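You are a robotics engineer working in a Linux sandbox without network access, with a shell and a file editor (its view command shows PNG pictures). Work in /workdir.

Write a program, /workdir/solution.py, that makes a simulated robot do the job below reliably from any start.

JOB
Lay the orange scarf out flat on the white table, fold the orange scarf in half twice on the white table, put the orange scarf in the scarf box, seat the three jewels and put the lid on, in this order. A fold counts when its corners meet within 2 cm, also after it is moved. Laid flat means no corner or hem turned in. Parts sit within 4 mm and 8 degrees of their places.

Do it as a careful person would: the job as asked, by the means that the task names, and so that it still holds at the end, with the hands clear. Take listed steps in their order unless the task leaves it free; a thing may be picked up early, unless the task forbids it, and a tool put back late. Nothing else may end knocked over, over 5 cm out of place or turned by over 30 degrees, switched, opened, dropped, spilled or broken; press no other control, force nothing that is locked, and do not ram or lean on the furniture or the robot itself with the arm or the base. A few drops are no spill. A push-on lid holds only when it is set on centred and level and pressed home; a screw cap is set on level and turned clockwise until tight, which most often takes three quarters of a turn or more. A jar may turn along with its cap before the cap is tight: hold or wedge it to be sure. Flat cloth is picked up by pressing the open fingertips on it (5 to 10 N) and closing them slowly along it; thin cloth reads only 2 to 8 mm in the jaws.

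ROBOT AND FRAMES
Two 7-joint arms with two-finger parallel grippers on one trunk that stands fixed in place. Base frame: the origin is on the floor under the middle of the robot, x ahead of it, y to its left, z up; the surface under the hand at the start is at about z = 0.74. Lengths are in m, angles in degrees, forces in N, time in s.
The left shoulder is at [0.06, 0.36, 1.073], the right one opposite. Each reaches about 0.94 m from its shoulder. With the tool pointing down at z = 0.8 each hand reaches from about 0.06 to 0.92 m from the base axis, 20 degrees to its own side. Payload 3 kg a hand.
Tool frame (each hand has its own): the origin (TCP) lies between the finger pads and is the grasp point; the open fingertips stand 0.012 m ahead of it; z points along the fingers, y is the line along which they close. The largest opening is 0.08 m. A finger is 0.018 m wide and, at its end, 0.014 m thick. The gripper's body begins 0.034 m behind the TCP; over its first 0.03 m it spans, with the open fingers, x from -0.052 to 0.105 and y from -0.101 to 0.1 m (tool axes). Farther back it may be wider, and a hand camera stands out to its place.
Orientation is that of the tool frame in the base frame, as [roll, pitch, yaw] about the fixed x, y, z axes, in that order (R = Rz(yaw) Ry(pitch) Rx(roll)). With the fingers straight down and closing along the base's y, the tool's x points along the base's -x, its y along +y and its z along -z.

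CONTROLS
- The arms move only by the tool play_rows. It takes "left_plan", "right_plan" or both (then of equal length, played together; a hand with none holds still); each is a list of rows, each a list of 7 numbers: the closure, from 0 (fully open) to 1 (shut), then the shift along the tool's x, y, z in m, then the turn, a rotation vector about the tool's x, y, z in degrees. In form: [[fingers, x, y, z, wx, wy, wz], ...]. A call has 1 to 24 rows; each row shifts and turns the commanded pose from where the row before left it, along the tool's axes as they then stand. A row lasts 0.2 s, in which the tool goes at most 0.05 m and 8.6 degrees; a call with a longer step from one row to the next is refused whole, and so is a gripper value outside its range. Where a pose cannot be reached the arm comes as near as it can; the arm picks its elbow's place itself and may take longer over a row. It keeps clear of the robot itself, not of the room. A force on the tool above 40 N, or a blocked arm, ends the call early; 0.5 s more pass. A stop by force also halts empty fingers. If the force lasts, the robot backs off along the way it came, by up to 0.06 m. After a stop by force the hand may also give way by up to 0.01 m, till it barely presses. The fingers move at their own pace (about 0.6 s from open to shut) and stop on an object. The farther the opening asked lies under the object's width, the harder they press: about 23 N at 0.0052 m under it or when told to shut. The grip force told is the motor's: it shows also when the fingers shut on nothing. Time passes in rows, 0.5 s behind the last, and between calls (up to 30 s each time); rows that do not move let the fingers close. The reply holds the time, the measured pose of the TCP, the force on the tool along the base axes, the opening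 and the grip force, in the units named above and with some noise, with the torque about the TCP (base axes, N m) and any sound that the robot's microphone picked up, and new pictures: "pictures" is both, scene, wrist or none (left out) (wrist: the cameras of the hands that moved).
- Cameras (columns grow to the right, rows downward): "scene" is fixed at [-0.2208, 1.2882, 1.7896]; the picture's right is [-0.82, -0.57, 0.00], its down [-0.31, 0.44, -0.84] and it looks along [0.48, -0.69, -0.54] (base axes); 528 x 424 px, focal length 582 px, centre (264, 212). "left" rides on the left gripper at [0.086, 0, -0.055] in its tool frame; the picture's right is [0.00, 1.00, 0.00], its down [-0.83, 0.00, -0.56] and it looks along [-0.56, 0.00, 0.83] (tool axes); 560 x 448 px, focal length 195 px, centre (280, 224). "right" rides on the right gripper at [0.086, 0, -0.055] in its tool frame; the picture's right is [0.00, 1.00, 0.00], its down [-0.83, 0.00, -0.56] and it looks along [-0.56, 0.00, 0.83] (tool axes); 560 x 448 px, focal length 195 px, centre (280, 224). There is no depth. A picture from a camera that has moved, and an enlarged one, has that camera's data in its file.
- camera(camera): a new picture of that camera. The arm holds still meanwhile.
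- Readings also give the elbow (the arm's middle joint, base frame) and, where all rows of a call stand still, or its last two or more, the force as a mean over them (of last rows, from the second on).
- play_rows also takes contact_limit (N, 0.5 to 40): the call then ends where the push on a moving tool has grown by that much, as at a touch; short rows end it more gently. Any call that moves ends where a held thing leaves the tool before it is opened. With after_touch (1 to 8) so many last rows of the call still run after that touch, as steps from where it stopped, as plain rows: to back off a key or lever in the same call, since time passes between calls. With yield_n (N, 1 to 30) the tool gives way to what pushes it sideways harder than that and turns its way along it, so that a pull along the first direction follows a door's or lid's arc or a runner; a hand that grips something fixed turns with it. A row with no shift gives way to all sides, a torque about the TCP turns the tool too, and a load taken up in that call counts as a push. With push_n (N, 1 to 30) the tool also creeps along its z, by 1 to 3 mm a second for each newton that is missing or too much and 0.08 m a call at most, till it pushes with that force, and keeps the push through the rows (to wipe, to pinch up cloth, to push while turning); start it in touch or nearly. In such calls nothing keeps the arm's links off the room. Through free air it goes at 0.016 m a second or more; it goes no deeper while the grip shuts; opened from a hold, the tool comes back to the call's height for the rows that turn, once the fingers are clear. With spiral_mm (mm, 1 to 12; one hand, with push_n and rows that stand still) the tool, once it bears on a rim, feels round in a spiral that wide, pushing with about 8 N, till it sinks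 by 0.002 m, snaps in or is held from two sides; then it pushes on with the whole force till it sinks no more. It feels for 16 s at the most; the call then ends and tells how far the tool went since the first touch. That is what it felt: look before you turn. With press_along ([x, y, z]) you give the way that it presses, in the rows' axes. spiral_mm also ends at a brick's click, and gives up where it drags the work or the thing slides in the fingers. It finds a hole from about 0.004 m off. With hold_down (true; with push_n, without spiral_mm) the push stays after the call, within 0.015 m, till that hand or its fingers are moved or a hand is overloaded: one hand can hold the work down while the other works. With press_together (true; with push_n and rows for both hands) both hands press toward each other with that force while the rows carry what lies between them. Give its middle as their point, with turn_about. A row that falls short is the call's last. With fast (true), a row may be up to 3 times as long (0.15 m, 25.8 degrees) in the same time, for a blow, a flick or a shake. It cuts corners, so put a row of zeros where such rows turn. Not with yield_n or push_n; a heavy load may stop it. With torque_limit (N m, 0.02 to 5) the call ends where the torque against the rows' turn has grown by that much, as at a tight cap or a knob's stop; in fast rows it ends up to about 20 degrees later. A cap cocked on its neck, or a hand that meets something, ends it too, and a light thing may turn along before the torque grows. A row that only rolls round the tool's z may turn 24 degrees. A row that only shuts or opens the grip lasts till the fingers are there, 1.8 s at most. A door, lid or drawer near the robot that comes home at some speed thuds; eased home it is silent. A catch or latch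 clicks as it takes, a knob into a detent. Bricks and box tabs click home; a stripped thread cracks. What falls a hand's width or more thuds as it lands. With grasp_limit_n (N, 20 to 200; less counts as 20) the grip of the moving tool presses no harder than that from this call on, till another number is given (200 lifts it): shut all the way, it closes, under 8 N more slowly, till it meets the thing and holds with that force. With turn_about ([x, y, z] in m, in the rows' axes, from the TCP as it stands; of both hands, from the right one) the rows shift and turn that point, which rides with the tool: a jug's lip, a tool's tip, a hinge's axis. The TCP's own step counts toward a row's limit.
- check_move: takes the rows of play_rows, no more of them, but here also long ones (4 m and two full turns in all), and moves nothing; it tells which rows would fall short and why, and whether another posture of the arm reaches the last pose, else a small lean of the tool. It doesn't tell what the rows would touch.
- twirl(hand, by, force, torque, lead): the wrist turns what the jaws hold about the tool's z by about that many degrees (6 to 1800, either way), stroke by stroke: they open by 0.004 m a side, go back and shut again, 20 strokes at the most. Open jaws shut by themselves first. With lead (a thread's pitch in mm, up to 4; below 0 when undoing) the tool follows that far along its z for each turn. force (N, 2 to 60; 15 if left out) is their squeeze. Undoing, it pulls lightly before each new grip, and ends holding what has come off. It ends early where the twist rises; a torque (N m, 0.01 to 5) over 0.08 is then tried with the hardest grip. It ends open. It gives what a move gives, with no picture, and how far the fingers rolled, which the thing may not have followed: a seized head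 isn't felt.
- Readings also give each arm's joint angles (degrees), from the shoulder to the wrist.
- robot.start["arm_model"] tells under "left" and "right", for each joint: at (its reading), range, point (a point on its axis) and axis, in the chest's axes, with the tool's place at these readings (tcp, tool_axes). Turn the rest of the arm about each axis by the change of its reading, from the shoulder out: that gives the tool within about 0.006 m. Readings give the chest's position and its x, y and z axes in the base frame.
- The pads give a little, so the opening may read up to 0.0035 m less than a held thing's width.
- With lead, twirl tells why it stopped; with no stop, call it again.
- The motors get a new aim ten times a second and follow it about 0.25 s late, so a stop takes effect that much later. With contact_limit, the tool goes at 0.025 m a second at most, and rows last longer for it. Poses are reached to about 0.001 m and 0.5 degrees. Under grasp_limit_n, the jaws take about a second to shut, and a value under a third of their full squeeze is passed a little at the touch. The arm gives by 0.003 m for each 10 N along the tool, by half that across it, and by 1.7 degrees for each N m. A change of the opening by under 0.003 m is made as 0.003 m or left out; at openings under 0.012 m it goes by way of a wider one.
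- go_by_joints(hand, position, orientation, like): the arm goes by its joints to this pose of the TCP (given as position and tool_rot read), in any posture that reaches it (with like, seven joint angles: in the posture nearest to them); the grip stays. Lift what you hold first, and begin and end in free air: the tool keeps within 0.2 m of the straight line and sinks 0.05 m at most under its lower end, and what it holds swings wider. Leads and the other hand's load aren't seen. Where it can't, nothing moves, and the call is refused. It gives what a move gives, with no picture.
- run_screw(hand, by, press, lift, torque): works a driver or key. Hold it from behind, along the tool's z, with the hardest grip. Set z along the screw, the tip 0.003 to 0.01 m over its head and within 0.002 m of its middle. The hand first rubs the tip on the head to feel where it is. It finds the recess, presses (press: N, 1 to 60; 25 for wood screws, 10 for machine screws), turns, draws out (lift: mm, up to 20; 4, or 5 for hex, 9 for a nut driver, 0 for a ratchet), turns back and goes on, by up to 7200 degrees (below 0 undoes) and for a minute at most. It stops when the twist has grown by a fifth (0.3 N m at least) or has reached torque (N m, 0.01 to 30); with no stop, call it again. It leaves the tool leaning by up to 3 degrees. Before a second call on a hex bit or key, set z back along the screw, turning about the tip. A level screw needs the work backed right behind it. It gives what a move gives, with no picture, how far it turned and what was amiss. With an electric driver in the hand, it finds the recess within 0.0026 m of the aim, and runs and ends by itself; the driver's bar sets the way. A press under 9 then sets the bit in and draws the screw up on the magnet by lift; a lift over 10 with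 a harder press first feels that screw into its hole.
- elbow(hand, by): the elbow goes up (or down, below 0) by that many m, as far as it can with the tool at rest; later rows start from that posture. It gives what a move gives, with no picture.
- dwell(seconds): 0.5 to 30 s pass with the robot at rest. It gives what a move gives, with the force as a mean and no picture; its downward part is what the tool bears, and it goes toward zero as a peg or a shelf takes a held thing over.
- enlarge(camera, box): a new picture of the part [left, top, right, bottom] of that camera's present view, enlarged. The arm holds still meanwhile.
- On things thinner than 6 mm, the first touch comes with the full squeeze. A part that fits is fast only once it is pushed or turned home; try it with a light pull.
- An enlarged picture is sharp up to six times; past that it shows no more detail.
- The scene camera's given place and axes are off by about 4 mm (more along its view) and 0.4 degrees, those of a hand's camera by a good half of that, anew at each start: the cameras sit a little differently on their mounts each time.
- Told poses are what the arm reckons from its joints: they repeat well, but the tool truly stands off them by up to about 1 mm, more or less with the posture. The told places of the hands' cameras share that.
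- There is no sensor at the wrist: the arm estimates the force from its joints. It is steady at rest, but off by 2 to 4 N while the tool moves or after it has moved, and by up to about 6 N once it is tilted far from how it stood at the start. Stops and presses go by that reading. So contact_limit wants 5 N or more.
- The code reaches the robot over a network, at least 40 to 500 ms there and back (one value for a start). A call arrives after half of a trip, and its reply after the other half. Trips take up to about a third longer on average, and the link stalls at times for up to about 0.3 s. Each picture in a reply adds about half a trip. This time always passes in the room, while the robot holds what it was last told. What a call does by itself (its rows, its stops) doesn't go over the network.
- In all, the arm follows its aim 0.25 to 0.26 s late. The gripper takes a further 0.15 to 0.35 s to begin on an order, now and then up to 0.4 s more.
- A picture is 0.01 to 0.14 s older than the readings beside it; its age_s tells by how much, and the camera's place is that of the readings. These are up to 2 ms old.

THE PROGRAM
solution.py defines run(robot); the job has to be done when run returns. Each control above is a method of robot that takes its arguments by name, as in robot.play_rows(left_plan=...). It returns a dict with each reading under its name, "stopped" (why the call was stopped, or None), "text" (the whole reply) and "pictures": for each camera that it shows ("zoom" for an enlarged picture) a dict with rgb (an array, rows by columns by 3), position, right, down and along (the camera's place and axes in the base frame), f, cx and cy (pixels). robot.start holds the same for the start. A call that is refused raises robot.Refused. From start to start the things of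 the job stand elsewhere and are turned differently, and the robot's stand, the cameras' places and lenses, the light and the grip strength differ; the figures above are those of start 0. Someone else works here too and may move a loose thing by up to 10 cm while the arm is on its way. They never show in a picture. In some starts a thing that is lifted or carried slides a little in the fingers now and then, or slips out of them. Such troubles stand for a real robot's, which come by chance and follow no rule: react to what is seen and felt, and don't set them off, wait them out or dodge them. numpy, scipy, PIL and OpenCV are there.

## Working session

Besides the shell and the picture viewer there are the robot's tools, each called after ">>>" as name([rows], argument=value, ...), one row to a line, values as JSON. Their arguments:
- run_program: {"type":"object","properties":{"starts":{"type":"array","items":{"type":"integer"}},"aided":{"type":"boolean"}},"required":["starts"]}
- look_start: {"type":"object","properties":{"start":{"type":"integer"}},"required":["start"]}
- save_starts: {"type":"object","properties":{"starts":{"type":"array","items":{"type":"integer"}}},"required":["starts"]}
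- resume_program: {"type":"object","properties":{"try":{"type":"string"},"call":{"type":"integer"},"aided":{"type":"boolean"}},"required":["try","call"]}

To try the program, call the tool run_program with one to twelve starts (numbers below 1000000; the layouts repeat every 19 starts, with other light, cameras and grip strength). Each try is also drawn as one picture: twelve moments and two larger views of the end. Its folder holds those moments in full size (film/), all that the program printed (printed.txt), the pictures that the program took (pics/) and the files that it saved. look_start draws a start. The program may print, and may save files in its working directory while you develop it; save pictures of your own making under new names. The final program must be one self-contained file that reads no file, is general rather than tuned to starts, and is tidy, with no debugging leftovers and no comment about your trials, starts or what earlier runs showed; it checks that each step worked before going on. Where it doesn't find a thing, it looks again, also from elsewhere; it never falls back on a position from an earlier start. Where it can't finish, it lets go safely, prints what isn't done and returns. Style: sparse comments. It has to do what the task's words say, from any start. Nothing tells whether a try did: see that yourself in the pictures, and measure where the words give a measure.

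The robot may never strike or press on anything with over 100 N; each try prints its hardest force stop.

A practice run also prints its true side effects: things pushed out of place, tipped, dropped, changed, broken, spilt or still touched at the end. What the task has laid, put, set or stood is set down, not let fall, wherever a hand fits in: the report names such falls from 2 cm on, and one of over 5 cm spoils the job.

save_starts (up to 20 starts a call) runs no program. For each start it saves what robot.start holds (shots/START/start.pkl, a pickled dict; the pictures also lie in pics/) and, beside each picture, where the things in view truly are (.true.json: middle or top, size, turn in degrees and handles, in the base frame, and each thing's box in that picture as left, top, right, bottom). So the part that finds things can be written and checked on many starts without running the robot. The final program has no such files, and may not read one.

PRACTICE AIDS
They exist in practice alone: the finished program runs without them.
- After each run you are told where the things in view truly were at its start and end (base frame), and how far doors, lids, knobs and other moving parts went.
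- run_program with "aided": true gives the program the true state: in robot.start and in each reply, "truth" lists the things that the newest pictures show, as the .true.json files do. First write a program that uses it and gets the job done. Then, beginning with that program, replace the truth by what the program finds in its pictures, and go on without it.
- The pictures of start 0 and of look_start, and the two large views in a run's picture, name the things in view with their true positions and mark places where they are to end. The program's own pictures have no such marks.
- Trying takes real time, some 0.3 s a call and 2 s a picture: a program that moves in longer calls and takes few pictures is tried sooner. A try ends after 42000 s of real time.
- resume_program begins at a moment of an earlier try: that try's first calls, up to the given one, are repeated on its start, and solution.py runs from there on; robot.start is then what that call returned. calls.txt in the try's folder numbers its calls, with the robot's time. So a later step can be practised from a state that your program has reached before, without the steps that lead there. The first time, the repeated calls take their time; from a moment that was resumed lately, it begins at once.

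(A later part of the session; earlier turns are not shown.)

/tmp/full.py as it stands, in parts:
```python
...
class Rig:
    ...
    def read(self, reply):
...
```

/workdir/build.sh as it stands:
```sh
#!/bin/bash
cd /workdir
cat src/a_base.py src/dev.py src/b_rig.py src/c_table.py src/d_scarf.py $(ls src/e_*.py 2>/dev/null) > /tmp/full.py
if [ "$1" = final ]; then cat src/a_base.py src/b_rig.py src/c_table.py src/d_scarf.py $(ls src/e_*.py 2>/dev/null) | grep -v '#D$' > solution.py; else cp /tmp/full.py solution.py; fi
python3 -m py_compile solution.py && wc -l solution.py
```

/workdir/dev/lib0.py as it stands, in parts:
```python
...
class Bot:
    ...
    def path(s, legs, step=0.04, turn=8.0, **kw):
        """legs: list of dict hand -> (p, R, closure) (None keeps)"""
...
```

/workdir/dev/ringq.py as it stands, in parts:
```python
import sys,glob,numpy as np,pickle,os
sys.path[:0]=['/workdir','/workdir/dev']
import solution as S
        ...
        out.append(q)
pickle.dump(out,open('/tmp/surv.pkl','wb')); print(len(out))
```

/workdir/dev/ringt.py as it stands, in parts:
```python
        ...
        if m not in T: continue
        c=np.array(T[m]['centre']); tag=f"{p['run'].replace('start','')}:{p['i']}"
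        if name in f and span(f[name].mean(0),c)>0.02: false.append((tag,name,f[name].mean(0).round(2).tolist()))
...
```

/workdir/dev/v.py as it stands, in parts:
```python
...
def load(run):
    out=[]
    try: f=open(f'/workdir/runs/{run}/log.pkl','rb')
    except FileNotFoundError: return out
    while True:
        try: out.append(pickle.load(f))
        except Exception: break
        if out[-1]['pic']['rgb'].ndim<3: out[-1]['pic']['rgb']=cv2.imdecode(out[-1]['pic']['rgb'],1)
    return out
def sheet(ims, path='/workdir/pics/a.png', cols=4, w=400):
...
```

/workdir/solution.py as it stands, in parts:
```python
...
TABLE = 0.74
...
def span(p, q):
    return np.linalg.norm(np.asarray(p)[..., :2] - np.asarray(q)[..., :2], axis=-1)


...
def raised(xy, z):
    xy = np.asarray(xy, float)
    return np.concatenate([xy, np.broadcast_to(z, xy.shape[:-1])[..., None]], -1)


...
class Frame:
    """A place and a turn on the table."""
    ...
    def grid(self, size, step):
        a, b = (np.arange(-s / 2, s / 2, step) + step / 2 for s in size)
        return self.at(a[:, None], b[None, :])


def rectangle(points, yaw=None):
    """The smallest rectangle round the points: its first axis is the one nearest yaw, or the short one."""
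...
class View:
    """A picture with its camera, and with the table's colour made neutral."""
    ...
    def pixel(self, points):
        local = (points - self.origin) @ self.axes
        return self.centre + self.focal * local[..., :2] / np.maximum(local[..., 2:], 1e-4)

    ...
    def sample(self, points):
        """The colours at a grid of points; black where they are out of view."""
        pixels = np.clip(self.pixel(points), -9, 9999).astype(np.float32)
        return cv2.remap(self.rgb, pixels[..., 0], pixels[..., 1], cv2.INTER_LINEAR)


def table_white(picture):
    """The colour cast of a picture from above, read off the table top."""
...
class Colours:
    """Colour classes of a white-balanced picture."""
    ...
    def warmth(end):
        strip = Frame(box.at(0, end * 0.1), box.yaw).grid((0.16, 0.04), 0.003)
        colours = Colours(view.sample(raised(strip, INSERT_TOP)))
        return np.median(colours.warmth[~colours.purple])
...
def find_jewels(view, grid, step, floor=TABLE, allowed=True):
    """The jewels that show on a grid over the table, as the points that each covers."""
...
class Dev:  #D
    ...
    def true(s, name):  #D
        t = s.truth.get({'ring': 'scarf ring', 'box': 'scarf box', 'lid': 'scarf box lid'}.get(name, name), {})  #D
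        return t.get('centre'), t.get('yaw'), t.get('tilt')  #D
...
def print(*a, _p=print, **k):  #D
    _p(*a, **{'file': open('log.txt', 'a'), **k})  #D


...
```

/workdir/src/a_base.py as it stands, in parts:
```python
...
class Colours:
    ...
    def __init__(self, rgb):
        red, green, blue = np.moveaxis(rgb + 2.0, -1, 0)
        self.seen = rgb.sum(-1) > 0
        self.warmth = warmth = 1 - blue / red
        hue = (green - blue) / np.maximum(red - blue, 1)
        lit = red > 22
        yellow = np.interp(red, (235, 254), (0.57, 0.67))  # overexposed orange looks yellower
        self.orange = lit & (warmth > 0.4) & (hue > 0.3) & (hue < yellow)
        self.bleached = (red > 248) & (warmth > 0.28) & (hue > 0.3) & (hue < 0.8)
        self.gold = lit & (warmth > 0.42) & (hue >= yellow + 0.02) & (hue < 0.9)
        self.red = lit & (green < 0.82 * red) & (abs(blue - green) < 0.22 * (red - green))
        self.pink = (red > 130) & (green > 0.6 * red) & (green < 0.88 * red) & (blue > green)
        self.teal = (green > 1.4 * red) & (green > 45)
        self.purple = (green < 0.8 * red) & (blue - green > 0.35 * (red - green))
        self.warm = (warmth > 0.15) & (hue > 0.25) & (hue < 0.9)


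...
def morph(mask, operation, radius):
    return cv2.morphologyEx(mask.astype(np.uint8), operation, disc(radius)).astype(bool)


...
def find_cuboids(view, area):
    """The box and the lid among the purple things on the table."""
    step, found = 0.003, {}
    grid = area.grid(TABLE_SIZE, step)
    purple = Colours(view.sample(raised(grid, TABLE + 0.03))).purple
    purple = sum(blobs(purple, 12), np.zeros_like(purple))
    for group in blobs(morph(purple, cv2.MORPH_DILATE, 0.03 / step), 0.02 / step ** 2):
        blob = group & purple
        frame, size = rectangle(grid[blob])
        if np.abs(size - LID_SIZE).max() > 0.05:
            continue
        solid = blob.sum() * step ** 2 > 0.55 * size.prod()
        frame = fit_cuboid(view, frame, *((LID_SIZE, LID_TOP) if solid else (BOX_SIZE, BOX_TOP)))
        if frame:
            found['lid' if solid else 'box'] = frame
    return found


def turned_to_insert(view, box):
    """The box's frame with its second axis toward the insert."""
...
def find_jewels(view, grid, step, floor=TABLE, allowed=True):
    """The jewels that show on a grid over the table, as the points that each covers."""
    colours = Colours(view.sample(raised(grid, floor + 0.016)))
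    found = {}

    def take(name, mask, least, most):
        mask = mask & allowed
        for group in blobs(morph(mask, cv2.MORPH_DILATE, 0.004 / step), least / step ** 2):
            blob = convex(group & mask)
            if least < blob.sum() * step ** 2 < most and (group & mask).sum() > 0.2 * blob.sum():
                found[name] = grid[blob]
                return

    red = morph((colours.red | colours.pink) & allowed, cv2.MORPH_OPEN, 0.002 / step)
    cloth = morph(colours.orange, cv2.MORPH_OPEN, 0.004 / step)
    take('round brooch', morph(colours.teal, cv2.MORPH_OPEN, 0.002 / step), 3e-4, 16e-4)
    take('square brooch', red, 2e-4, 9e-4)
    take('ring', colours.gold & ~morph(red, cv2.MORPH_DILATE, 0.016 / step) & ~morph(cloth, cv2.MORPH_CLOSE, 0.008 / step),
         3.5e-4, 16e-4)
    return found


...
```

```bash
cd /tmp/w; cat > /workdir/dev/ringv.py <<'E'
import sys,glob,numpy as np,pickle,os,time
sys.path[:0]=['/workdir','/workdir/dev']
from solution import *
from builtins import print
from v import sheet
P=pickle.load(open('/tmp/surv.pkl','rb')); want=sys.argv[1:]; ims=[]
for p in P:
    tag=f"{p['run'].replace('start','')}:{p['i']}"
    if tag not in want: continue
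    T=p['truth']; p['pic']['rgb']=cv2.imdecode(p['pic']['rgb'],1)
    v=View(p['pic'],p['white'] if p['white'] is not None else table_white(p['pic']),p['mount'])
    g=Frame(T['scarf ring']['centre']).grid((.09,.09),.0015); rgb=v.sample(raised(g,TABLE+.016)); c=Colours(rgb)
    r,gr,b=np.moveaxis(rgb+2,-1,0); hue=(gr-b)/np.maximum(r-b,1)
    weak=(c.warmth>.25)&(hue>.55)&(hue<1.0)&(r>22)
    m=np.stack([c.gold,weak,c.orange],-1)*255
    ims+=[(cv2.resize(rgb,None,fx=4,fy=4,interpolation=0),tag),(cv2.resize(m.astype(np.uint8),None,fx=4,fy=4,interpolation=0),'')]
    near=span(g,T['scarf ring']['centre'])<.018
    print(tag,rgb.shape,v.rgb.shape,(c.gold&near).sum(),(weak&near).sum(),np.percentile(hue[near&(c.warmth>.25)],(5,50,95)).round(2),np.percentile(c.warmth[near],(50,75,95)).round(2))
sheet(ims,cols=6,w=240)
E
python3 /workdir/dev/ringv.py 047_130:36 050_145:88 050_154:16 050_155:18 050_155:11 048_145:2 048_147:2 050_151:16 050_155:13 050_151:13 047_130:17 050_145:15
```

```text
047_130:17 (60, 60, 3) (448, 560, 3) 10 101 [0.69 0.83 1.06] [0.1  0.25 0.37]
047_130:36 (60, 60, 3) (448, 560, 3) 49 161 [0.61 0.71 1.03] [0.17 0.33 0.46]
048_145:2 (60, 60, 3) (448, 560, 3) 27 174 [0.65 0.79 1.  ] [0.18 0.33 0.43]
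048_147:2 (60, 60, 3) (448, 560, 3) 55 166 [0.57 0.74 1.  ] [0.19 0.33 0.52]
050_145:15 (60, 60, 3) (448, 560, 3) 6 187 [0.71 0.84 0.96] [0.21 0.31 0.39]
050_145:88 (60, 60, 3) (448, 560, 3) 50 194 [0.64 0.76 0.95] [0.23 0.34 0.47]Traceback (most recent call last):
  File "/workdir/dev/ringv.py", line 18, in <module>
    print(tag,rgb.shape,v.rgb.shape,(c.gold&near).sum(),(weak&near).sum(),np.percentile(hue[near&(c.warmth>.25)],(5,50,95)).round(2),np.percentile(c.warmth[near],(50,75,95)).round(2))
                                                                          ~~~~~~~~~~~~~^^^^^^^^^^^^^^^^^^^^^^^^^^^^^^^^^^^^
    return _quantile_unchecked(
        a, q, axis, out, overwrite_input, method, keepdims, weights)
    return _ureduce(a,
                    func=_quantile_ureduce_func,
    ...<5 lines>...
                    overwrite_input=overwrite_input,
                    method=method)
    r = func(a, **kwargs)
    result = _quantile(arr,
                       quantiles=q,
    ...<2 lines>...
                       out=out,
                       weights=wgt)
    slices_having_nans = np.isnan(arr[-1, ...])
                                  ~~~^^^^^^^^^
IndexError: index -1 is out of bounds for axis 0 with size 0
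```

View /workdir/pics/a.png

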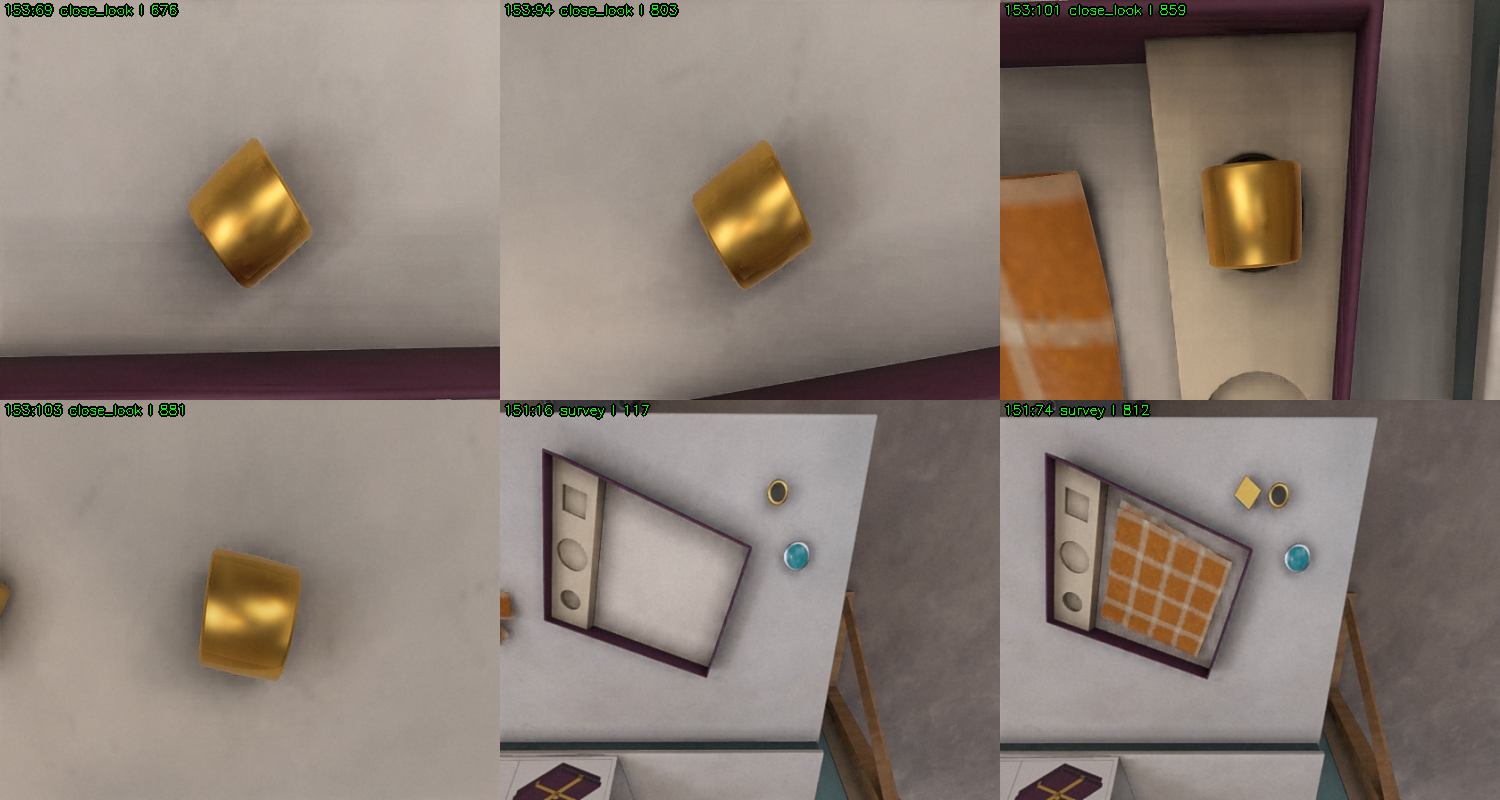

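```bash
cd /workdir; cp -r src old/src_050b; python3 - <<'E'
p='src/a_base.py'; s=open(p).read()
s=s.replace("""        self.red = lit & (green < 0.82""","""        self.golden = lit & (warmth > 0.25) & (hue >= yellow + 0.04) & (hue < 1.05)
        self.red = lit & (green < 0.82""")
old=s[s.index("    take('ring', colours.gold &"):s.index("    return found\n\n\ndef sharpness")]
new="""    free = ~morph(red, cv2.MORPH_DILATE, 0.016 / step) & ~morph(cloth, cv2.MORPH_CLOSE, 0.008 / step)
    take('ring', colours.gold & free, 3.5e-4, 16e-4)
    if 'ring' not in found and floor == TABLE:  # from straight above, only its thin rim shows
        take('ring', colours.golden & free & ~morph(cloth, cv2.MORPH_DILATE, 0.012 / step), 4.5e-4, 16e-4)
"""
s=s.replace(old,new); open(p,'w').write(s)
E
./build.sh; cd /tmp/w; python3 /workdir/dev/ringt.py 0 2 > /tmp/w/r0.txt & python3 /workdir/dev/ringt.py 1 2 > /tmp/w/r1.txt; wait; cut -c1-1500 /tmp/w/r0.txt /tmp/w/r1.txt
```

```text
1609 solution.py
{'ring': 60, 'round brooch': 71, 'square brooch': 69}
ring 1 [('050_155:18', np.float64(0.04), 0.23)]
round brooch 0 []
square brooch 4 [('050_151:74', np.float64(-0.0), 0.06), ('050_151:84', np.float64(0.14), 0.06), ('050_151:94', np.float64(0.07), 0.06), ('050_151:104', np.float64(-0.0), 0.06)]
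false [('050_151:74', 'ring', [0.45, 0.47]), ('050_151:84', 'ring', [0.45, 0.47]), ('050_151:94', 'ring', [0.45, 0.47]), ('050_151:104', 'ring', [0.45, 0.47])]
{'ring': 65, 'round brooch': 65, 'square brooch': 71}
ring 2 [('050_155:11', np.float64(-0.29), 0.23), ('050_155:13', np.float64(0.04), 0.23)]
round brooch 0 []
square brooch 5 [('050_151:13', np.float64(0.09), 0.41), ('050_151:79', np.float64(0.07), 0.06), ('050_151:89', np.float64(-0.0), 0.06), ('050_151:99', np.float64(0.14), 0.06), ('050_151:109', np.float64(0.07), 0.06)]
false [('050_151:79', 'ring', [0.45, 0.47]), ('050_151:89', 'ring', [0.45, 0.47]), ('050_151:99', 'ring', [0.45, 0.47]), ('050_151:109', 'ring', [0.45, 0.47])]
```

```bash
cd /workdir; python3 dev/v.py cols=4 w=400 050_155:11,13,18,23 050_151:13,12,14,15; sed -n 1,30p runs/050_start155/log.txt | cut -c1-260 | grep -v TEXT
```

```text
    5|0 survey 0.3695 [0.6335, 0.0405] box [0.6998, 0.3963] 167.4937 ([0.696, 0.397, 0.763], 168.0, 0) lid [0.733, -0.388] 84.8876 ([0.733, -0.389, 0.761], 85.0, 0) {'ring': [0.63, -0.108], 'round brooch': [0.6, -0.178], 'square brooch': [0.44, -0.217]}
   20|1 calib right [-3.4, 0.8, 3.8, -0.3, -0.8, 2.5, -0.5, -0.5, 733.7, -390.1, 84705.8] 0.1296 ([0.733, -0.389, 0.761], 85.0, 0)
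   33|1 calib left [0.4, -1.3, 5.5, 3.2, -0.5, 0.8, 0.0, -0.0, 696.6, 396.2, 167460.0] 0.0941 ([0.696, 0.397, 0.763], 168.0, 0)
   37|1 work [0.6005, 0.0] 0.3705
   42|2 close ring [0.6292, -0.1062] 45.0 ([0.629, -0.106, 0.752], -32.0, 0)
   49|2 grip ring 0.0255 [0.6295, -0.1059, 0.7649, -54.2, 0.1, 0.0] ([0.629, -0.105, 0.752], -32.0, 0)
Trying again: stopped in row 6 (left hand): the held thing left the tool; the commanded pose is now the measured one.
   52|2 TROUBLE stopped in row 6 (left hand): the held thing left the tool; the commanded pose is now the measured one ['run', 'fold_and_pack', 'clear_with_left', 'move', 'set_down', 'carry', 'play'] {'left': [0.565, 0.108, 0.827, -54.2, 0.2, 0.0], 'right': [0
   64|2 survey 0.3705 [0.6335, 0.0405] box [0.6967, 0.3961] 167.4256 ([0.696, 0.397, 0.763], 168.0, 0) lid [0.7336, -0.392] 84.6354 ([0.733, -0.389, 0.761], 85.0, 0) {'square brooch': [0.443, -0.22], 'round brooch': [0.602, -0.176]}
   69|3 close square brooch [0.4404, -0.2209] 45.0 ([0.44, -0.221, 0.749], -44.0, 0)
   74|3 grip square brooch 0.0273 [0.4403, -0.2209, 0.7598, -45.0002, 0.1, -0.1] ([0.44, -0.221, 0.749], -44.0, 0)
   86|3 set down square brooch [0.446, 0.503]
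   91|3 close round brooch [0.5988, -0.1747] 0.0 ([0.599, -0.174, 0.749], -112.0, 0)
   99|4 grip round brooch 0.0367 [0.5981, -0.1752, 0.7605, -59.9, 0.0, 0.2] ([0.598, -0.175, 0.749], -112.0, 0)
Trying again: stopped in row 1 (left hand): the held thing left the tool; the commanded pose is now the measured one.
  101|4 TROUBLE stopped in row 1 (left hand): the held thing left the tool; the commanded pose is now the measured one ['run', 'fold_and_pack', 'clear_with_left', 'move', 'set_down', 'carry', 'play'] {'left': [0.597, -0.172, 0.821, -59.9, -0.1, 0.1], 'right': 
  115|4 survey 0.3705 [0.6335, 0.0405] box [0.6963, 0.3959] 167.4279 ([0.696, 0.397, 0.763], 168.0, 0) lid [0.7346, -0.3917] 84.6711 ([0.733, -0.389, 0.761], 85.0, 0) {'round brooch': [0.596, -0.175], 'square brooch': [0.445, 0.503]}
  120|4 close round brooch [0.596, -0.1746] 0.0 ([0.596, -0.174, 0.749], -111.0, 0)
  128|5 grip round brooch 0.0364 [0.5974, -0.1746, 0.761, -59.5009, 0.1, -0.5] ([0.597, -0.174, 0.749], -111.0, 0)
  141|5 set down round brooch [0.446, 0.413]
  145|5 watch 0.213 sides [244, 141, 231, 86] miss [0, 8, 16, 25] -15 bl 5 7 16 19 T [[.575,.215,.741],[.647,.096,.741],[.532,.054,.781],[.601,.143,.763]] 0.2 d [69,79,114,128,139,171]
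  145|5 tip [0.5882, 0.1907] -68.8289
  163|8 pinched {'left': 0.0024} T [[.581,.209,.784],[.648,.095,.741],[.531,.055,.78],[.602,.14,.758]] 0.21 d [66,76,112,129,139,161]
  175|10 survey 0.3705 [0.6335, 0.0405] box [0.7005, 0.3962] 167.1075 ([0.696, 0.397, 0.763], 168.0, 0) lid [0.7346, -0.3913] 84.6629 ([0.733, -0.389, 0.761], 85.0, 0) {'square brooch': [0.445, 0.503], 'round brooch': [0.446, 0.413], 'ring': [0.597, 0.038]}
  179|10 close ring [0.5976, 0.0391] 0.0 ([0.597, 0.039, 0.752], 63.0, 180)
  184|11 grip ring 0.0269 [0.598, 0.0388, 0.7649, 51.6007, -0.4, -0.1] ([0.597, 0.039, 0.752], 63.0, 180)
Trying again: stopped in row 5 (right hand): the held thing left the tool; the commanded pose is now the measured one.
```

View /workdir/pics/a.png

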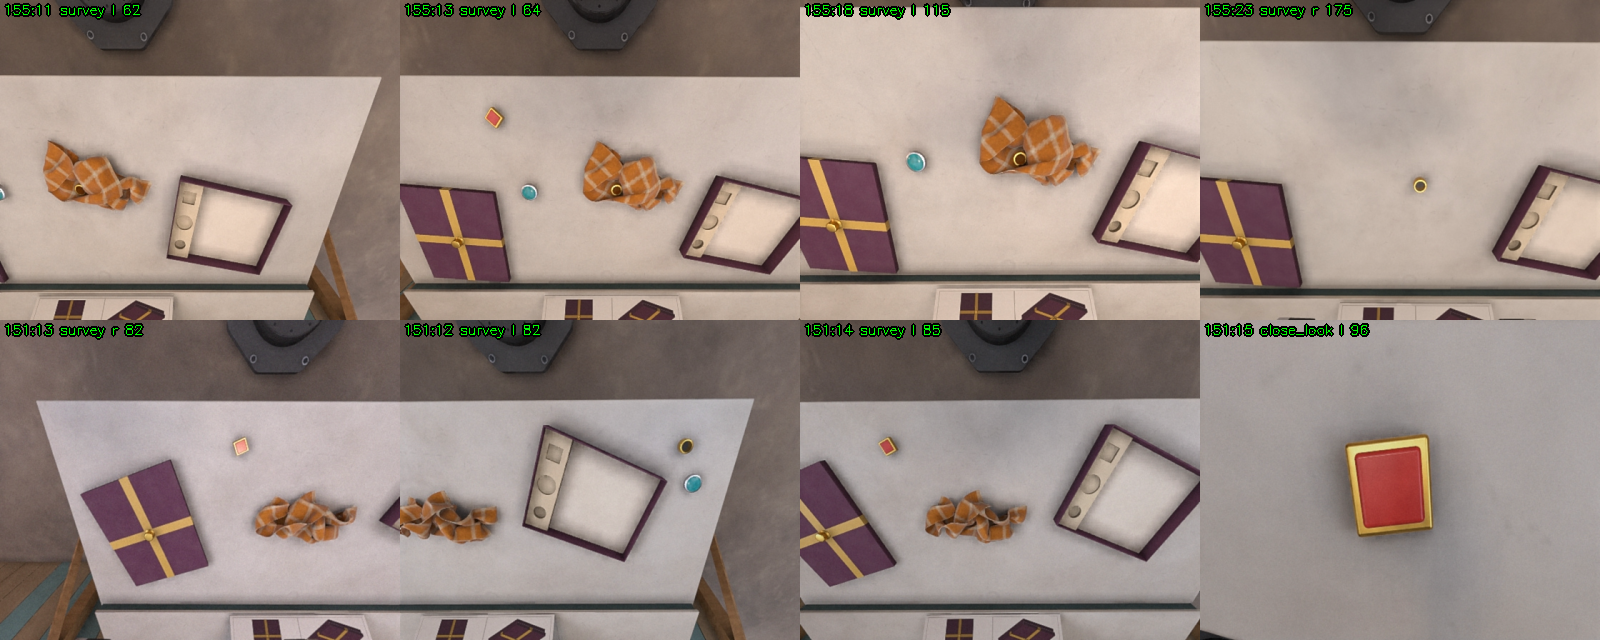

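```bash
cd /workdir; awk -F'|' '$1+0>=440 && $1+0<=500' runs/050_start144/log.txt | cut -c1-420; grep -n "TROUBLE" runs/050_start1{39,42,44,45,47,48,52,54,56}/log.txt | grep -v "held thing" | cut -c1-260
```

```text
  440|47 apex [0.6333, -0.1265] 42.2978 0.2177 169.1643 0.3806 T [[.483,-.33,.753],[.635,-.126,.741],[.516,.117,.742],[.599,-.108,.741]] 0.4 d [40,239,250,254,270,448]
  455|50 pinched {'left': 0.0035} T [[.484,-.329,.754],[.619,-.137,.768],[.489,.139,.745],[.6,-.119,.753]] 0.39 d [30,235,239,280,305,468]
  462|51 apex [0.6393, -0.1435] 39.2004 0.2106 167.4609 0.293 T [[.483,-.33,.753],[.636,-.134,.743],[.489,.139,.745],[.604,-.121,.742]] 0.4 d [34,241,248,284,310,469]
  476|53 pinched {'left': 0.0108} T [[.483,-.332,.754],[.621,-.146,.761],[.485,.138,.746],[.598,-.127,.759]] 0.4 d [29,231,235,288,315,470]
  480|54    TEXT ['stopped in row 2 (right hand): the force on the tool passed its limit at 40 N (the readings are from after the stop) (hand on the other arm); the commanded pose is now th']
  480|54 TROUBLE stopped in row 2 (right hand): the force on the tool passed its limit at 40 N (the readings are from after the stop) (hand on the other arm); the commanded pose is now the measured one ['run', 'fold_and_pack', 'lay_flat', 'open_out', 'take_apex', 'drop', 'play'] {'left': [0.61, -0.139, 0.794, -50.988, 9.204, -1.777], 'right': [0.478, -0.284, 0.783, 142.094, 0.2, -1.8]} {'left': 0.0559, 'right': 0.002
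runs/050_start139/log.txt:18:  135|7 TROUBLE the pinch is too thick to be safe ['run', 'fold_and_pack', 'lay_flat', 'open_out', 'pick_up'] {'left': [0.605, 0.145, 0.775, -47.3, 0.0, 0.0], 'right': [0.359, -0.6, 1.048, 0.101, 0.3, 0.1]} {'left': 0.0091, 'right'
runs/050_start139/log.txt:56:  433|36 TROUBLE a hand did not reach its pose ['run', 'fold_and_pack', 'lay_flat', 'lay_again', 'slip_out', 'play'] {'left': [0.4, 0.177, 0.774, -83.83, 0.122, 34.9], 'right': [0.407, -0.141, 0.773, 89.9, 0.0, -35.1]} {'left': 0.0
runs/050_start144/log.txt:54:  480|54 TROUBLE stopped in row 2 (right hand): the force on the tool passed its limit at 40 N (the readings are from after the stop) (hand on the other arm); the commanded pose is now the measured one ['run', 'fold_and_pack', 'lay
runs/050_start148/log.txt:11:   78|3 TROUBLE the ring was missed ['run', 'fold_and_pack', 'clear_with_left', 'move', 'take_jewel', 'grip'] {'left': [0.413, -0.158, 0.765, -70.699, 0.1, 0.3], 'right': [0.359, -0.6, 1.049, -0.1, 0.0, 0.4]} {'left': 0.0, 'right':
runs/050_start148/log.txt:20:  133|6 TROUBLE the pinch is too thick to be safe ['run', 'fold_and_pack', 'lay_flat', 'open_out', 'pick_up'] {'left': [0.488, -0.052, 0.775, 33.8, 0.0, -0.0], 'right': [0.361, -0.6, 1.05, -0.1, 0.0, 0.0]} {'left': 0.0083, 'right':
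runs/050_start148/log.txt:37:  262|24 TROUBLE the second corner was not pinched ['run', 'fold_and_pack', 'lay_flat', 'open_out', 'take_apex'] {'left': [0.542, 0.089, 1.101, 0.1, -0.1, -0.2], 'right': [0.432, -0.18, 0.78, 51.8, -0.1, 0.0]} {'left': 0.08, 'right
runs/050_start154/log.txt:16:   86|4 TROUBLE the pinch is too thick to be safe ['run', 'fold_and_pack', 'lay_flat', 'open_out', 'pick_up'] {'left': [0.553, 0.203, 0.775, -57.2, 0.0, 0.0], 'right': [0.36, -0.6, 1.05, 0.0, 0.2, 0.1]} {'left': 0.011, 'right': 0.0
runs/050_start154/log.txt:25:  145|10 TROUBLE the lid was missed ['clear_with_right', 'move', 'take_lid', 'grip'] {'left': [0.54, 0.45, 1.36, -1.5, 0.0, 0.0], 'right': [0.73, -0.268, 0.777, 91.0, 0.0, 0.3]} {'left': 0.0036, 'right': 0.0}
```

```bash
cd /tmp/w; cat > /workdir/dev/ringl.py <<'E'
import sys,glob,numpy as np,pickle,os,time
sys.path[:0]=['/workdir','/workdir/dev']
from solution import *
from builtins import print
from v import load
up=[]
for r in sys.argv[1:]:
  for d in sorted(glob.glob(f'/workdir/runs/{r}*')):
    run=d.split('/')[-1]; P=load(run); n=0
    for i,p in enumerate(P):
        T=p['truth']
        if p['tag']!='close_look' or 'scarf ring' not in T: continue
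        v=View(p['pic'],p['white'],p['mount']); t=T['scarf ring']; c=np.array(t['centre'])
        px=v.pixel(c)
        if not (100<px[0]<460 and 80<px[1]<370): continue
        floor=c[2]-0.0125 if c[2]>.757 else TABLE
        step=.0004; grid=Frame(c).grid((.1,.1),step); pts=find_jewels(v,grid,step,floor).get('ring')
        if pts is None: print(run,i,'none',t['tilt']); continue
        fr,size=rectangle(pts,0); fill=len(pts)*step**2/size.prod()
        shade=v.sample(raised(fr.grid((.018,.018),step),floor+.025))[...,0]
        a,b=shade.mean(1).std(),shade.mean(0).std()
        if 45<t['tilt']<135:
            n+=1
            if n<14: print(run,i,round(fill,3),(size*1000).round(1),round(a,1),round(b,1),'axis',round(fr.yaw+90*(a>b)),'true',t['yaw'],t['tilt'])
        else: up.append(round(fill,3))
print(sorted(up))
E
python3 /workdir/dev/ringl.py 050 048
```

```text
050_start153 69 0.883 [27.5 25.7] 46.3 13.5 axis 120 true -154.0 89
050_start153 74 0.863 [27.4 25.9] 43.5 12.4 axis 118 true -154.0 89
050_start153 79 0.953 [27.4 25.9] 44.5 11.6 axis 117 true -155.0 89
050_start153 84 0.888 [27.4 25.8] 46.2 13.1 axis 117 true -156.0 89
050_start153 89 0.823 [26.9 26. ] 50.1 10.1 axis 106 true -162.0 91
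050_start153 94 0.964 [27.6 25.9] 48.9 7.8 axis 104 true -169.0 91
050_start153 101 0.948 [24.6 26.7] 36.9 15.5 axis 84 true 175.0 89
050_start153 103 0.963 [27.6 25.8] 32.8 3.0 axis 81 true 174.0 89
050_start153 110 0.917 [25.2 27.5] 35.1 15.2 axis 86 true 174.0 89
050_start153 112 0.961 [27.8 25.9] 33.8 3.1 axis 81 true 174.0 89
050_start153 119 0.914 [26.4 26. ] 36.1 15.0 axis 86 true 168.0 93
050_start153 121 0.962 [27.6 25.8] 36.1 4.6 axis 81 true 174.0 89
050_start153 128 0.927 [25.1 27.2] 36.5 16.0 axis 83 true 171.0 90
[np.float64(0.807), np.float64(0.809), np.float64(0.809), np.float64(0.809), np.float64(0.81), np.float64(0.81), np.float64(0.81), np.float64(0.81), np.float64(0.81), np.float64(0.811), np.float64(0.811), np.float64(0.811), np.float64(0.812), np.float64(0.812), np.float64(0.812), np.float64(0.812), np.float64(0.812), np.float64(0.813), np.float64(0.813), np.float64(0.813), np.float64(0.814), np.float64(0.814), np.float64(0.814), np.float64(0.814), np.float64(0.814), np.float64(0.815), np.float64(0.816), np.float64(0.816), np.float64(0.816), np.float64(0.816), np.float64(0.816), np.float64(0.817), np.float64(0.817), np.float64(0.817), np.float64(0.817), np.float64(0.817), np.float64(0.817), np.float64(0.817), np.float64(0.817), np.float64(0.818), np.float64(0.818), np.float64(0.818), np.float64(0.818), np.float64(0.818), np.float64(0.819), np.float64(0.819), np.float64(0.819), np.float64(0.82), np.float64(0.821), np.float64(0.821), np.float64(0.821), np.float64(0.822), np.float64(0.822), np.float64(0.823), np.float64(0.823), np.float64(0.823), np.float64(0.823), np.float64(0.824), np.float64(0.826)]
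```

```bash
cd /tmp/w; python3 - <<'E'
s=open('/workdir/dev/ringl.py').read()
s=s.replace("        if 45<t","        cc=Colours(v.sample(raised(fr.grid((.014,.014),step),floor+.02))); fill=(round(float(cc.gold.mean()),2),round(float(np.median(cc.warmth)),2),round(float(max(a,b))))\n        if 45<t").replace("round(fill,3)","fill")
open('/workdir/dev/ringl.py','w').write(s)
E
python3 /workdir/dev/ringl.py 050 048 047; sed -n 45,56p /workdir/runs/050_start144/log.txt | cut -c1-200;  grep -n "drop\|hand on" /workdir/runs/04[4-8]*/log.txt | grep TROUBLE | cut -c1-250
```

```text
050_start153 69 (0.96, 0.62, 46) [27.5 25.7] 46.3 13.5 axis 120 true -154.0 89
050_start153 74 (0.97, 0.63, 44) [27.4 25.9] 43.5 12.4 axis 118 true -154.0 89
050_start153 79 (0.97, 0.63, 45) [27.4 25.9] 44.5 11.6 axis 117 true -155.0 89
050_start153 84 (0.98, 0.63, 46) [27.4 25.8] 46.2 13.1 axis 117 true -156.0 89
050_start153 89 (0.99, 0.63, 50) [26.9 26. ] 50.1 10.1 axis 106 true -162.0 91
050_start153 94 (1.0, 0.62, 49) [27.6 25.9] 48.9 7.8 axis 104 true -169.0 91
050_start153 101 (0.97, 0.64, 37) [24.6 26.7] 36.9 15.5 axis 84 true 175.0 89
050_start153 103 (1.0, 0.63, 33) [27.6 25.8] 32.8 3.0 axis 81 true 174.0 89
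050_start153 110 (0.97, 0.64, 35) [25.2 27.5] 35.1 15.2 axis 86 true 174.0 89
050_start153 112 (1.0, 0.62, 34) [27.8 25.9] 33.8 3.1 axis 81 true 174.0 89
050_start153 119 (0.97, 0.64, 36) [26.4 26. ] 36.1 15.0 axis 86 true 168.0 93
050_start153 121 (0.97, 0.63, 36) [27.6 25.8] 36.1 4.6 axis 81 true 174.0 89
050_start153 128 (0.96, 0.64, 36) [25.1 27.2] 36.5 16.0 axis 83 true 171.0 90
[(0.0, -0.11, 16), (0.0, -0.11, 20), (0.0, -0.1, 20), (0.0, -0.07, 24), (0.0, -0.06, 16), (0.0, -0.04, 19), (0.0, -0.04, 21), (0.0, -0.03, 19), (0.0, -0.03, 22), (0.0, -0.03, 23), (0.0, -0.03, 23), (0.0, -0.03, 24), (0.0, -0.02, 20), (0.0, -0.02, 21), (0.0, -0.02, 22), (0.0, -0.01, 25), (0.0, -0.0, 13), (0.0, 0.0, 18), (0.0, -0.0, 21), (0.0, -0.0, 22), (0.0, -0.0, 27), (0.0, -0.0, 29), (0.0, 0.01, 16), (0.0, 0.01, 17), (0.0, 0.01, 17), (0.0, 0.01, 20), (0.0, 0.01, 23), (0.0, 0.01, 24), (0.0, 0.01, 25), (0.0, 0.01, 25), (0.0, 0.02, 16), (0.0, 0.02, 17), (0.0, 0.02, 21), (0.0, 0.02, 22), (0.0, 0.02, 23), (0.0, 0.02, 24), (0.0, 0.02, 32), (0.0, 0.03, 16), (0.0, 0.03, 16), (0.0, 0.03, 17), (0.0, 0.03, 21), (0.0, 0.03, 22), (0.0, 0.03, 23), (0.0, 0.03, 23), (0.0, 0.03, 23), (0.0, 0.03, 24), (0.0, 0.03, 25), (0.0, 0.04, 17), (0.0, 0.04, 19), (0.0, 0.04, 19), (0.0, 0.04, 22), (0.0, 0.04, 23), (0.0, 0.04, 23), (0.0, 0.04, 24), (0.0, 0.05, 21), (0.0, 0.05, 22), (0.0, 0.05, 23), (0.0, 0.06, 13), (0.0, 0.06, 16), (0.0, 0.06, 18), (0.0, 0.06, 22), (0.0, 0.06, 22), (0.0, 0.06, 24), (0.0, 0.06, 25), (0.0, 0.07, 18), (0.0, 0.08, 21), (0.0, 0.09, 14), (0.0, 0.1, 19), (0.0, 0.1, 21), (0.0, 0.1, 22), (0.0, 0.1, 22), (0.0, 0.11, 23), (0.0, 0.11, 28), (0.23, 0.01, 25), (0.23, 0.01, 26), (0.24, 0.01, 20), (0.25, 0.02, 23), (0.27, 0.01, 25), (0.28, 0.02, 21), (0.3, 0.02, 24)]
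  406|42 hem -1 2.8624 [[60, 48, 38, 38], [45, 31, 20, 9]] [0.5295, -0.0445]
  421|44 pinched {'right': 0.0028} T [[.495,-.079,.751],[.578,.024,.758],[.769,.223,.849],[.718,-.056,.741]] 0.35 d [132,162,224,290,303,419]
  428|45 taut 0.39 0.44 0.4374 {'left': 0.0021, 'right': 0.0028}
  440|47 apex [0.6333, -0.1265] 42.2978 0.2177 169.1643 0.3806 T [[.483,-.33,.753],[.635,-.126,.741],[.516,.117,.742],[.599,-.108,.741]] 0.4 d [40,239,250,254,270,448]
  455|50 pinched {'left': 0.0035} T [[.484,-.329,.754],[.619,-.137,.768],[.489,.139,.745],[.6,-.119,.753]] 0.39 d [30,235,239,280,305,468]
  462|51 apex [0.6393, -0.1435] 39.2004 0.2106 167.4609 0.293 T [[.483,-.33,.753],[.636,-.134,.743],[.489,.139,.745],[.604,-.121,.742]] 0.4 d [34,241,248,284,310,469]
  476|53 pinched {'left': 0.0108} T [[.483,-.332,.754],[.621,-.146,.761],[.485,.138,.746],[.598,-.127,.759]] 0.4 d [29,231,235,288,315,470]
  480|54    TEXT ['stopped in row 2 (right hand): the force on the tool passed its limit at 40 N (the readings are from after the stop) (hand on the other arm); the commanded pose is now th']
Trying again: stopped in row 2 (right hand): the force on the tool passed its limit at 40 N (the readings are from after the stop) (hand on the other arm); the commanded pose is now the measured one.
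  480|54 TROUBLE stopped in row 2 (right hand): the force on the tool passed its limit at 40 N (the readings are from after the stop) (hand on the other arm); the commanded pose is now the measured on
  503|56 swing left [-150, 56, 121, 145, -46, 77, 0] [0, -13, 2, 136, 0, 56, 2]
  509|57 swing right [-104, 20, 112, 145, -25, 43, -114] [0, -13, 1, 136, 0, 56, 2]
/workdir/runs/044_start70/log.txt:10:  375|18 TROUBLE stopped in row 7 (left hand): the force on the tool passed its limit at 46 N (the readings are from after the stop) (hand on the other arm); the commanded pose is now the measured one ['run', 'exp
```

```bash
cd /workdir; grep -h -A1 " apex " runs/04[5-8]*/log.txt runs/050*/log.txt | grep -v "^--" | python3 -c "
import sys,re
L=sys.stdin.read().split('\n'); out=[]
for i,l in enumerate(L):
    m=re.search(r'apex \[.*?\] (\S+) (\S+)',l)
    if m and float(m[2])<.25: out.append((float(m[2]),L[i+1][9:45]))
print(sum(' apex ' in l for l in L)); [print(o) for o in sorted(out)]"
```

```text
102
(0.0879, 'ain: the second corner was not pinch')
(0.1707, 'ain: the second corner was not pinch')
(0.1879, 'ain: the second corner was not pinch')
(0.1889, 'ain: the second corner was not pinch')
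(0.2023, 'ain: the second corner was not pinch')
(0.2106, "pinched {'left': 0.0108} T [[.483,-.")
(0.2156, "pinched {'left': 0.002} T [[.487,-.1")
(0.2177, "pinched {'left': 0.0035} T [[.484,-.")
(0.2249, " pinched {'left': 0.002} T [[.435,-.")
(0.2277, "pinched {'left': 0.0024} T [[.469,.1")
(0.2283, "pinched {'left': 0.0026} T [[.443,-.")
(0.2349, "pinched {'left': 0.0019} T [[.389,.2")
(0.2349, "pinched {'left': 0.0044} T [[.635,-.")
(0.2362, "pinched {'left': 0.0021} T [[.654,-.")
(0.2374, "pinched {'left': 0.0021} T [[.454,-.")
(0.238, "pinched {'left': 0.0022} T [[.482,-.")
(0.2393, "pinched {'left': 0.0018} T [[.48,-.3")
(0.2413, "pinched {'left': 0.0115} T [[.489,-.")
(0.2416, "pinched {'left': 0.0021} T [[.435,.2")
(0.2441, "pinched {'left': 0.0023} T [[.488,-.")
(0.2441, "pinched {'left': 0.002} T [[.469,-.1")
(0.2464, "pinched {'left': 0.004} T [[.434,-.2")
(0.2467, "pinched {'left': 0.0023} T [[.488,-.")
(0.2472, "pinched {'left': 0.0023} T [[.434,-.")
(0.2473, "pinched {'left': 0.0021} T [[.468,-.")
(0.2477, " pinched {'left': 0.002} T [[.472,.0")
(0.2489, "pinched {'left': 0.004} T [[.434,-.2")
(0.2491, "pinched {'left': 0.002} T [[.496,.09")
(0.2492, "pinched {'left': 0.0104} T [[.501,-.")
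```

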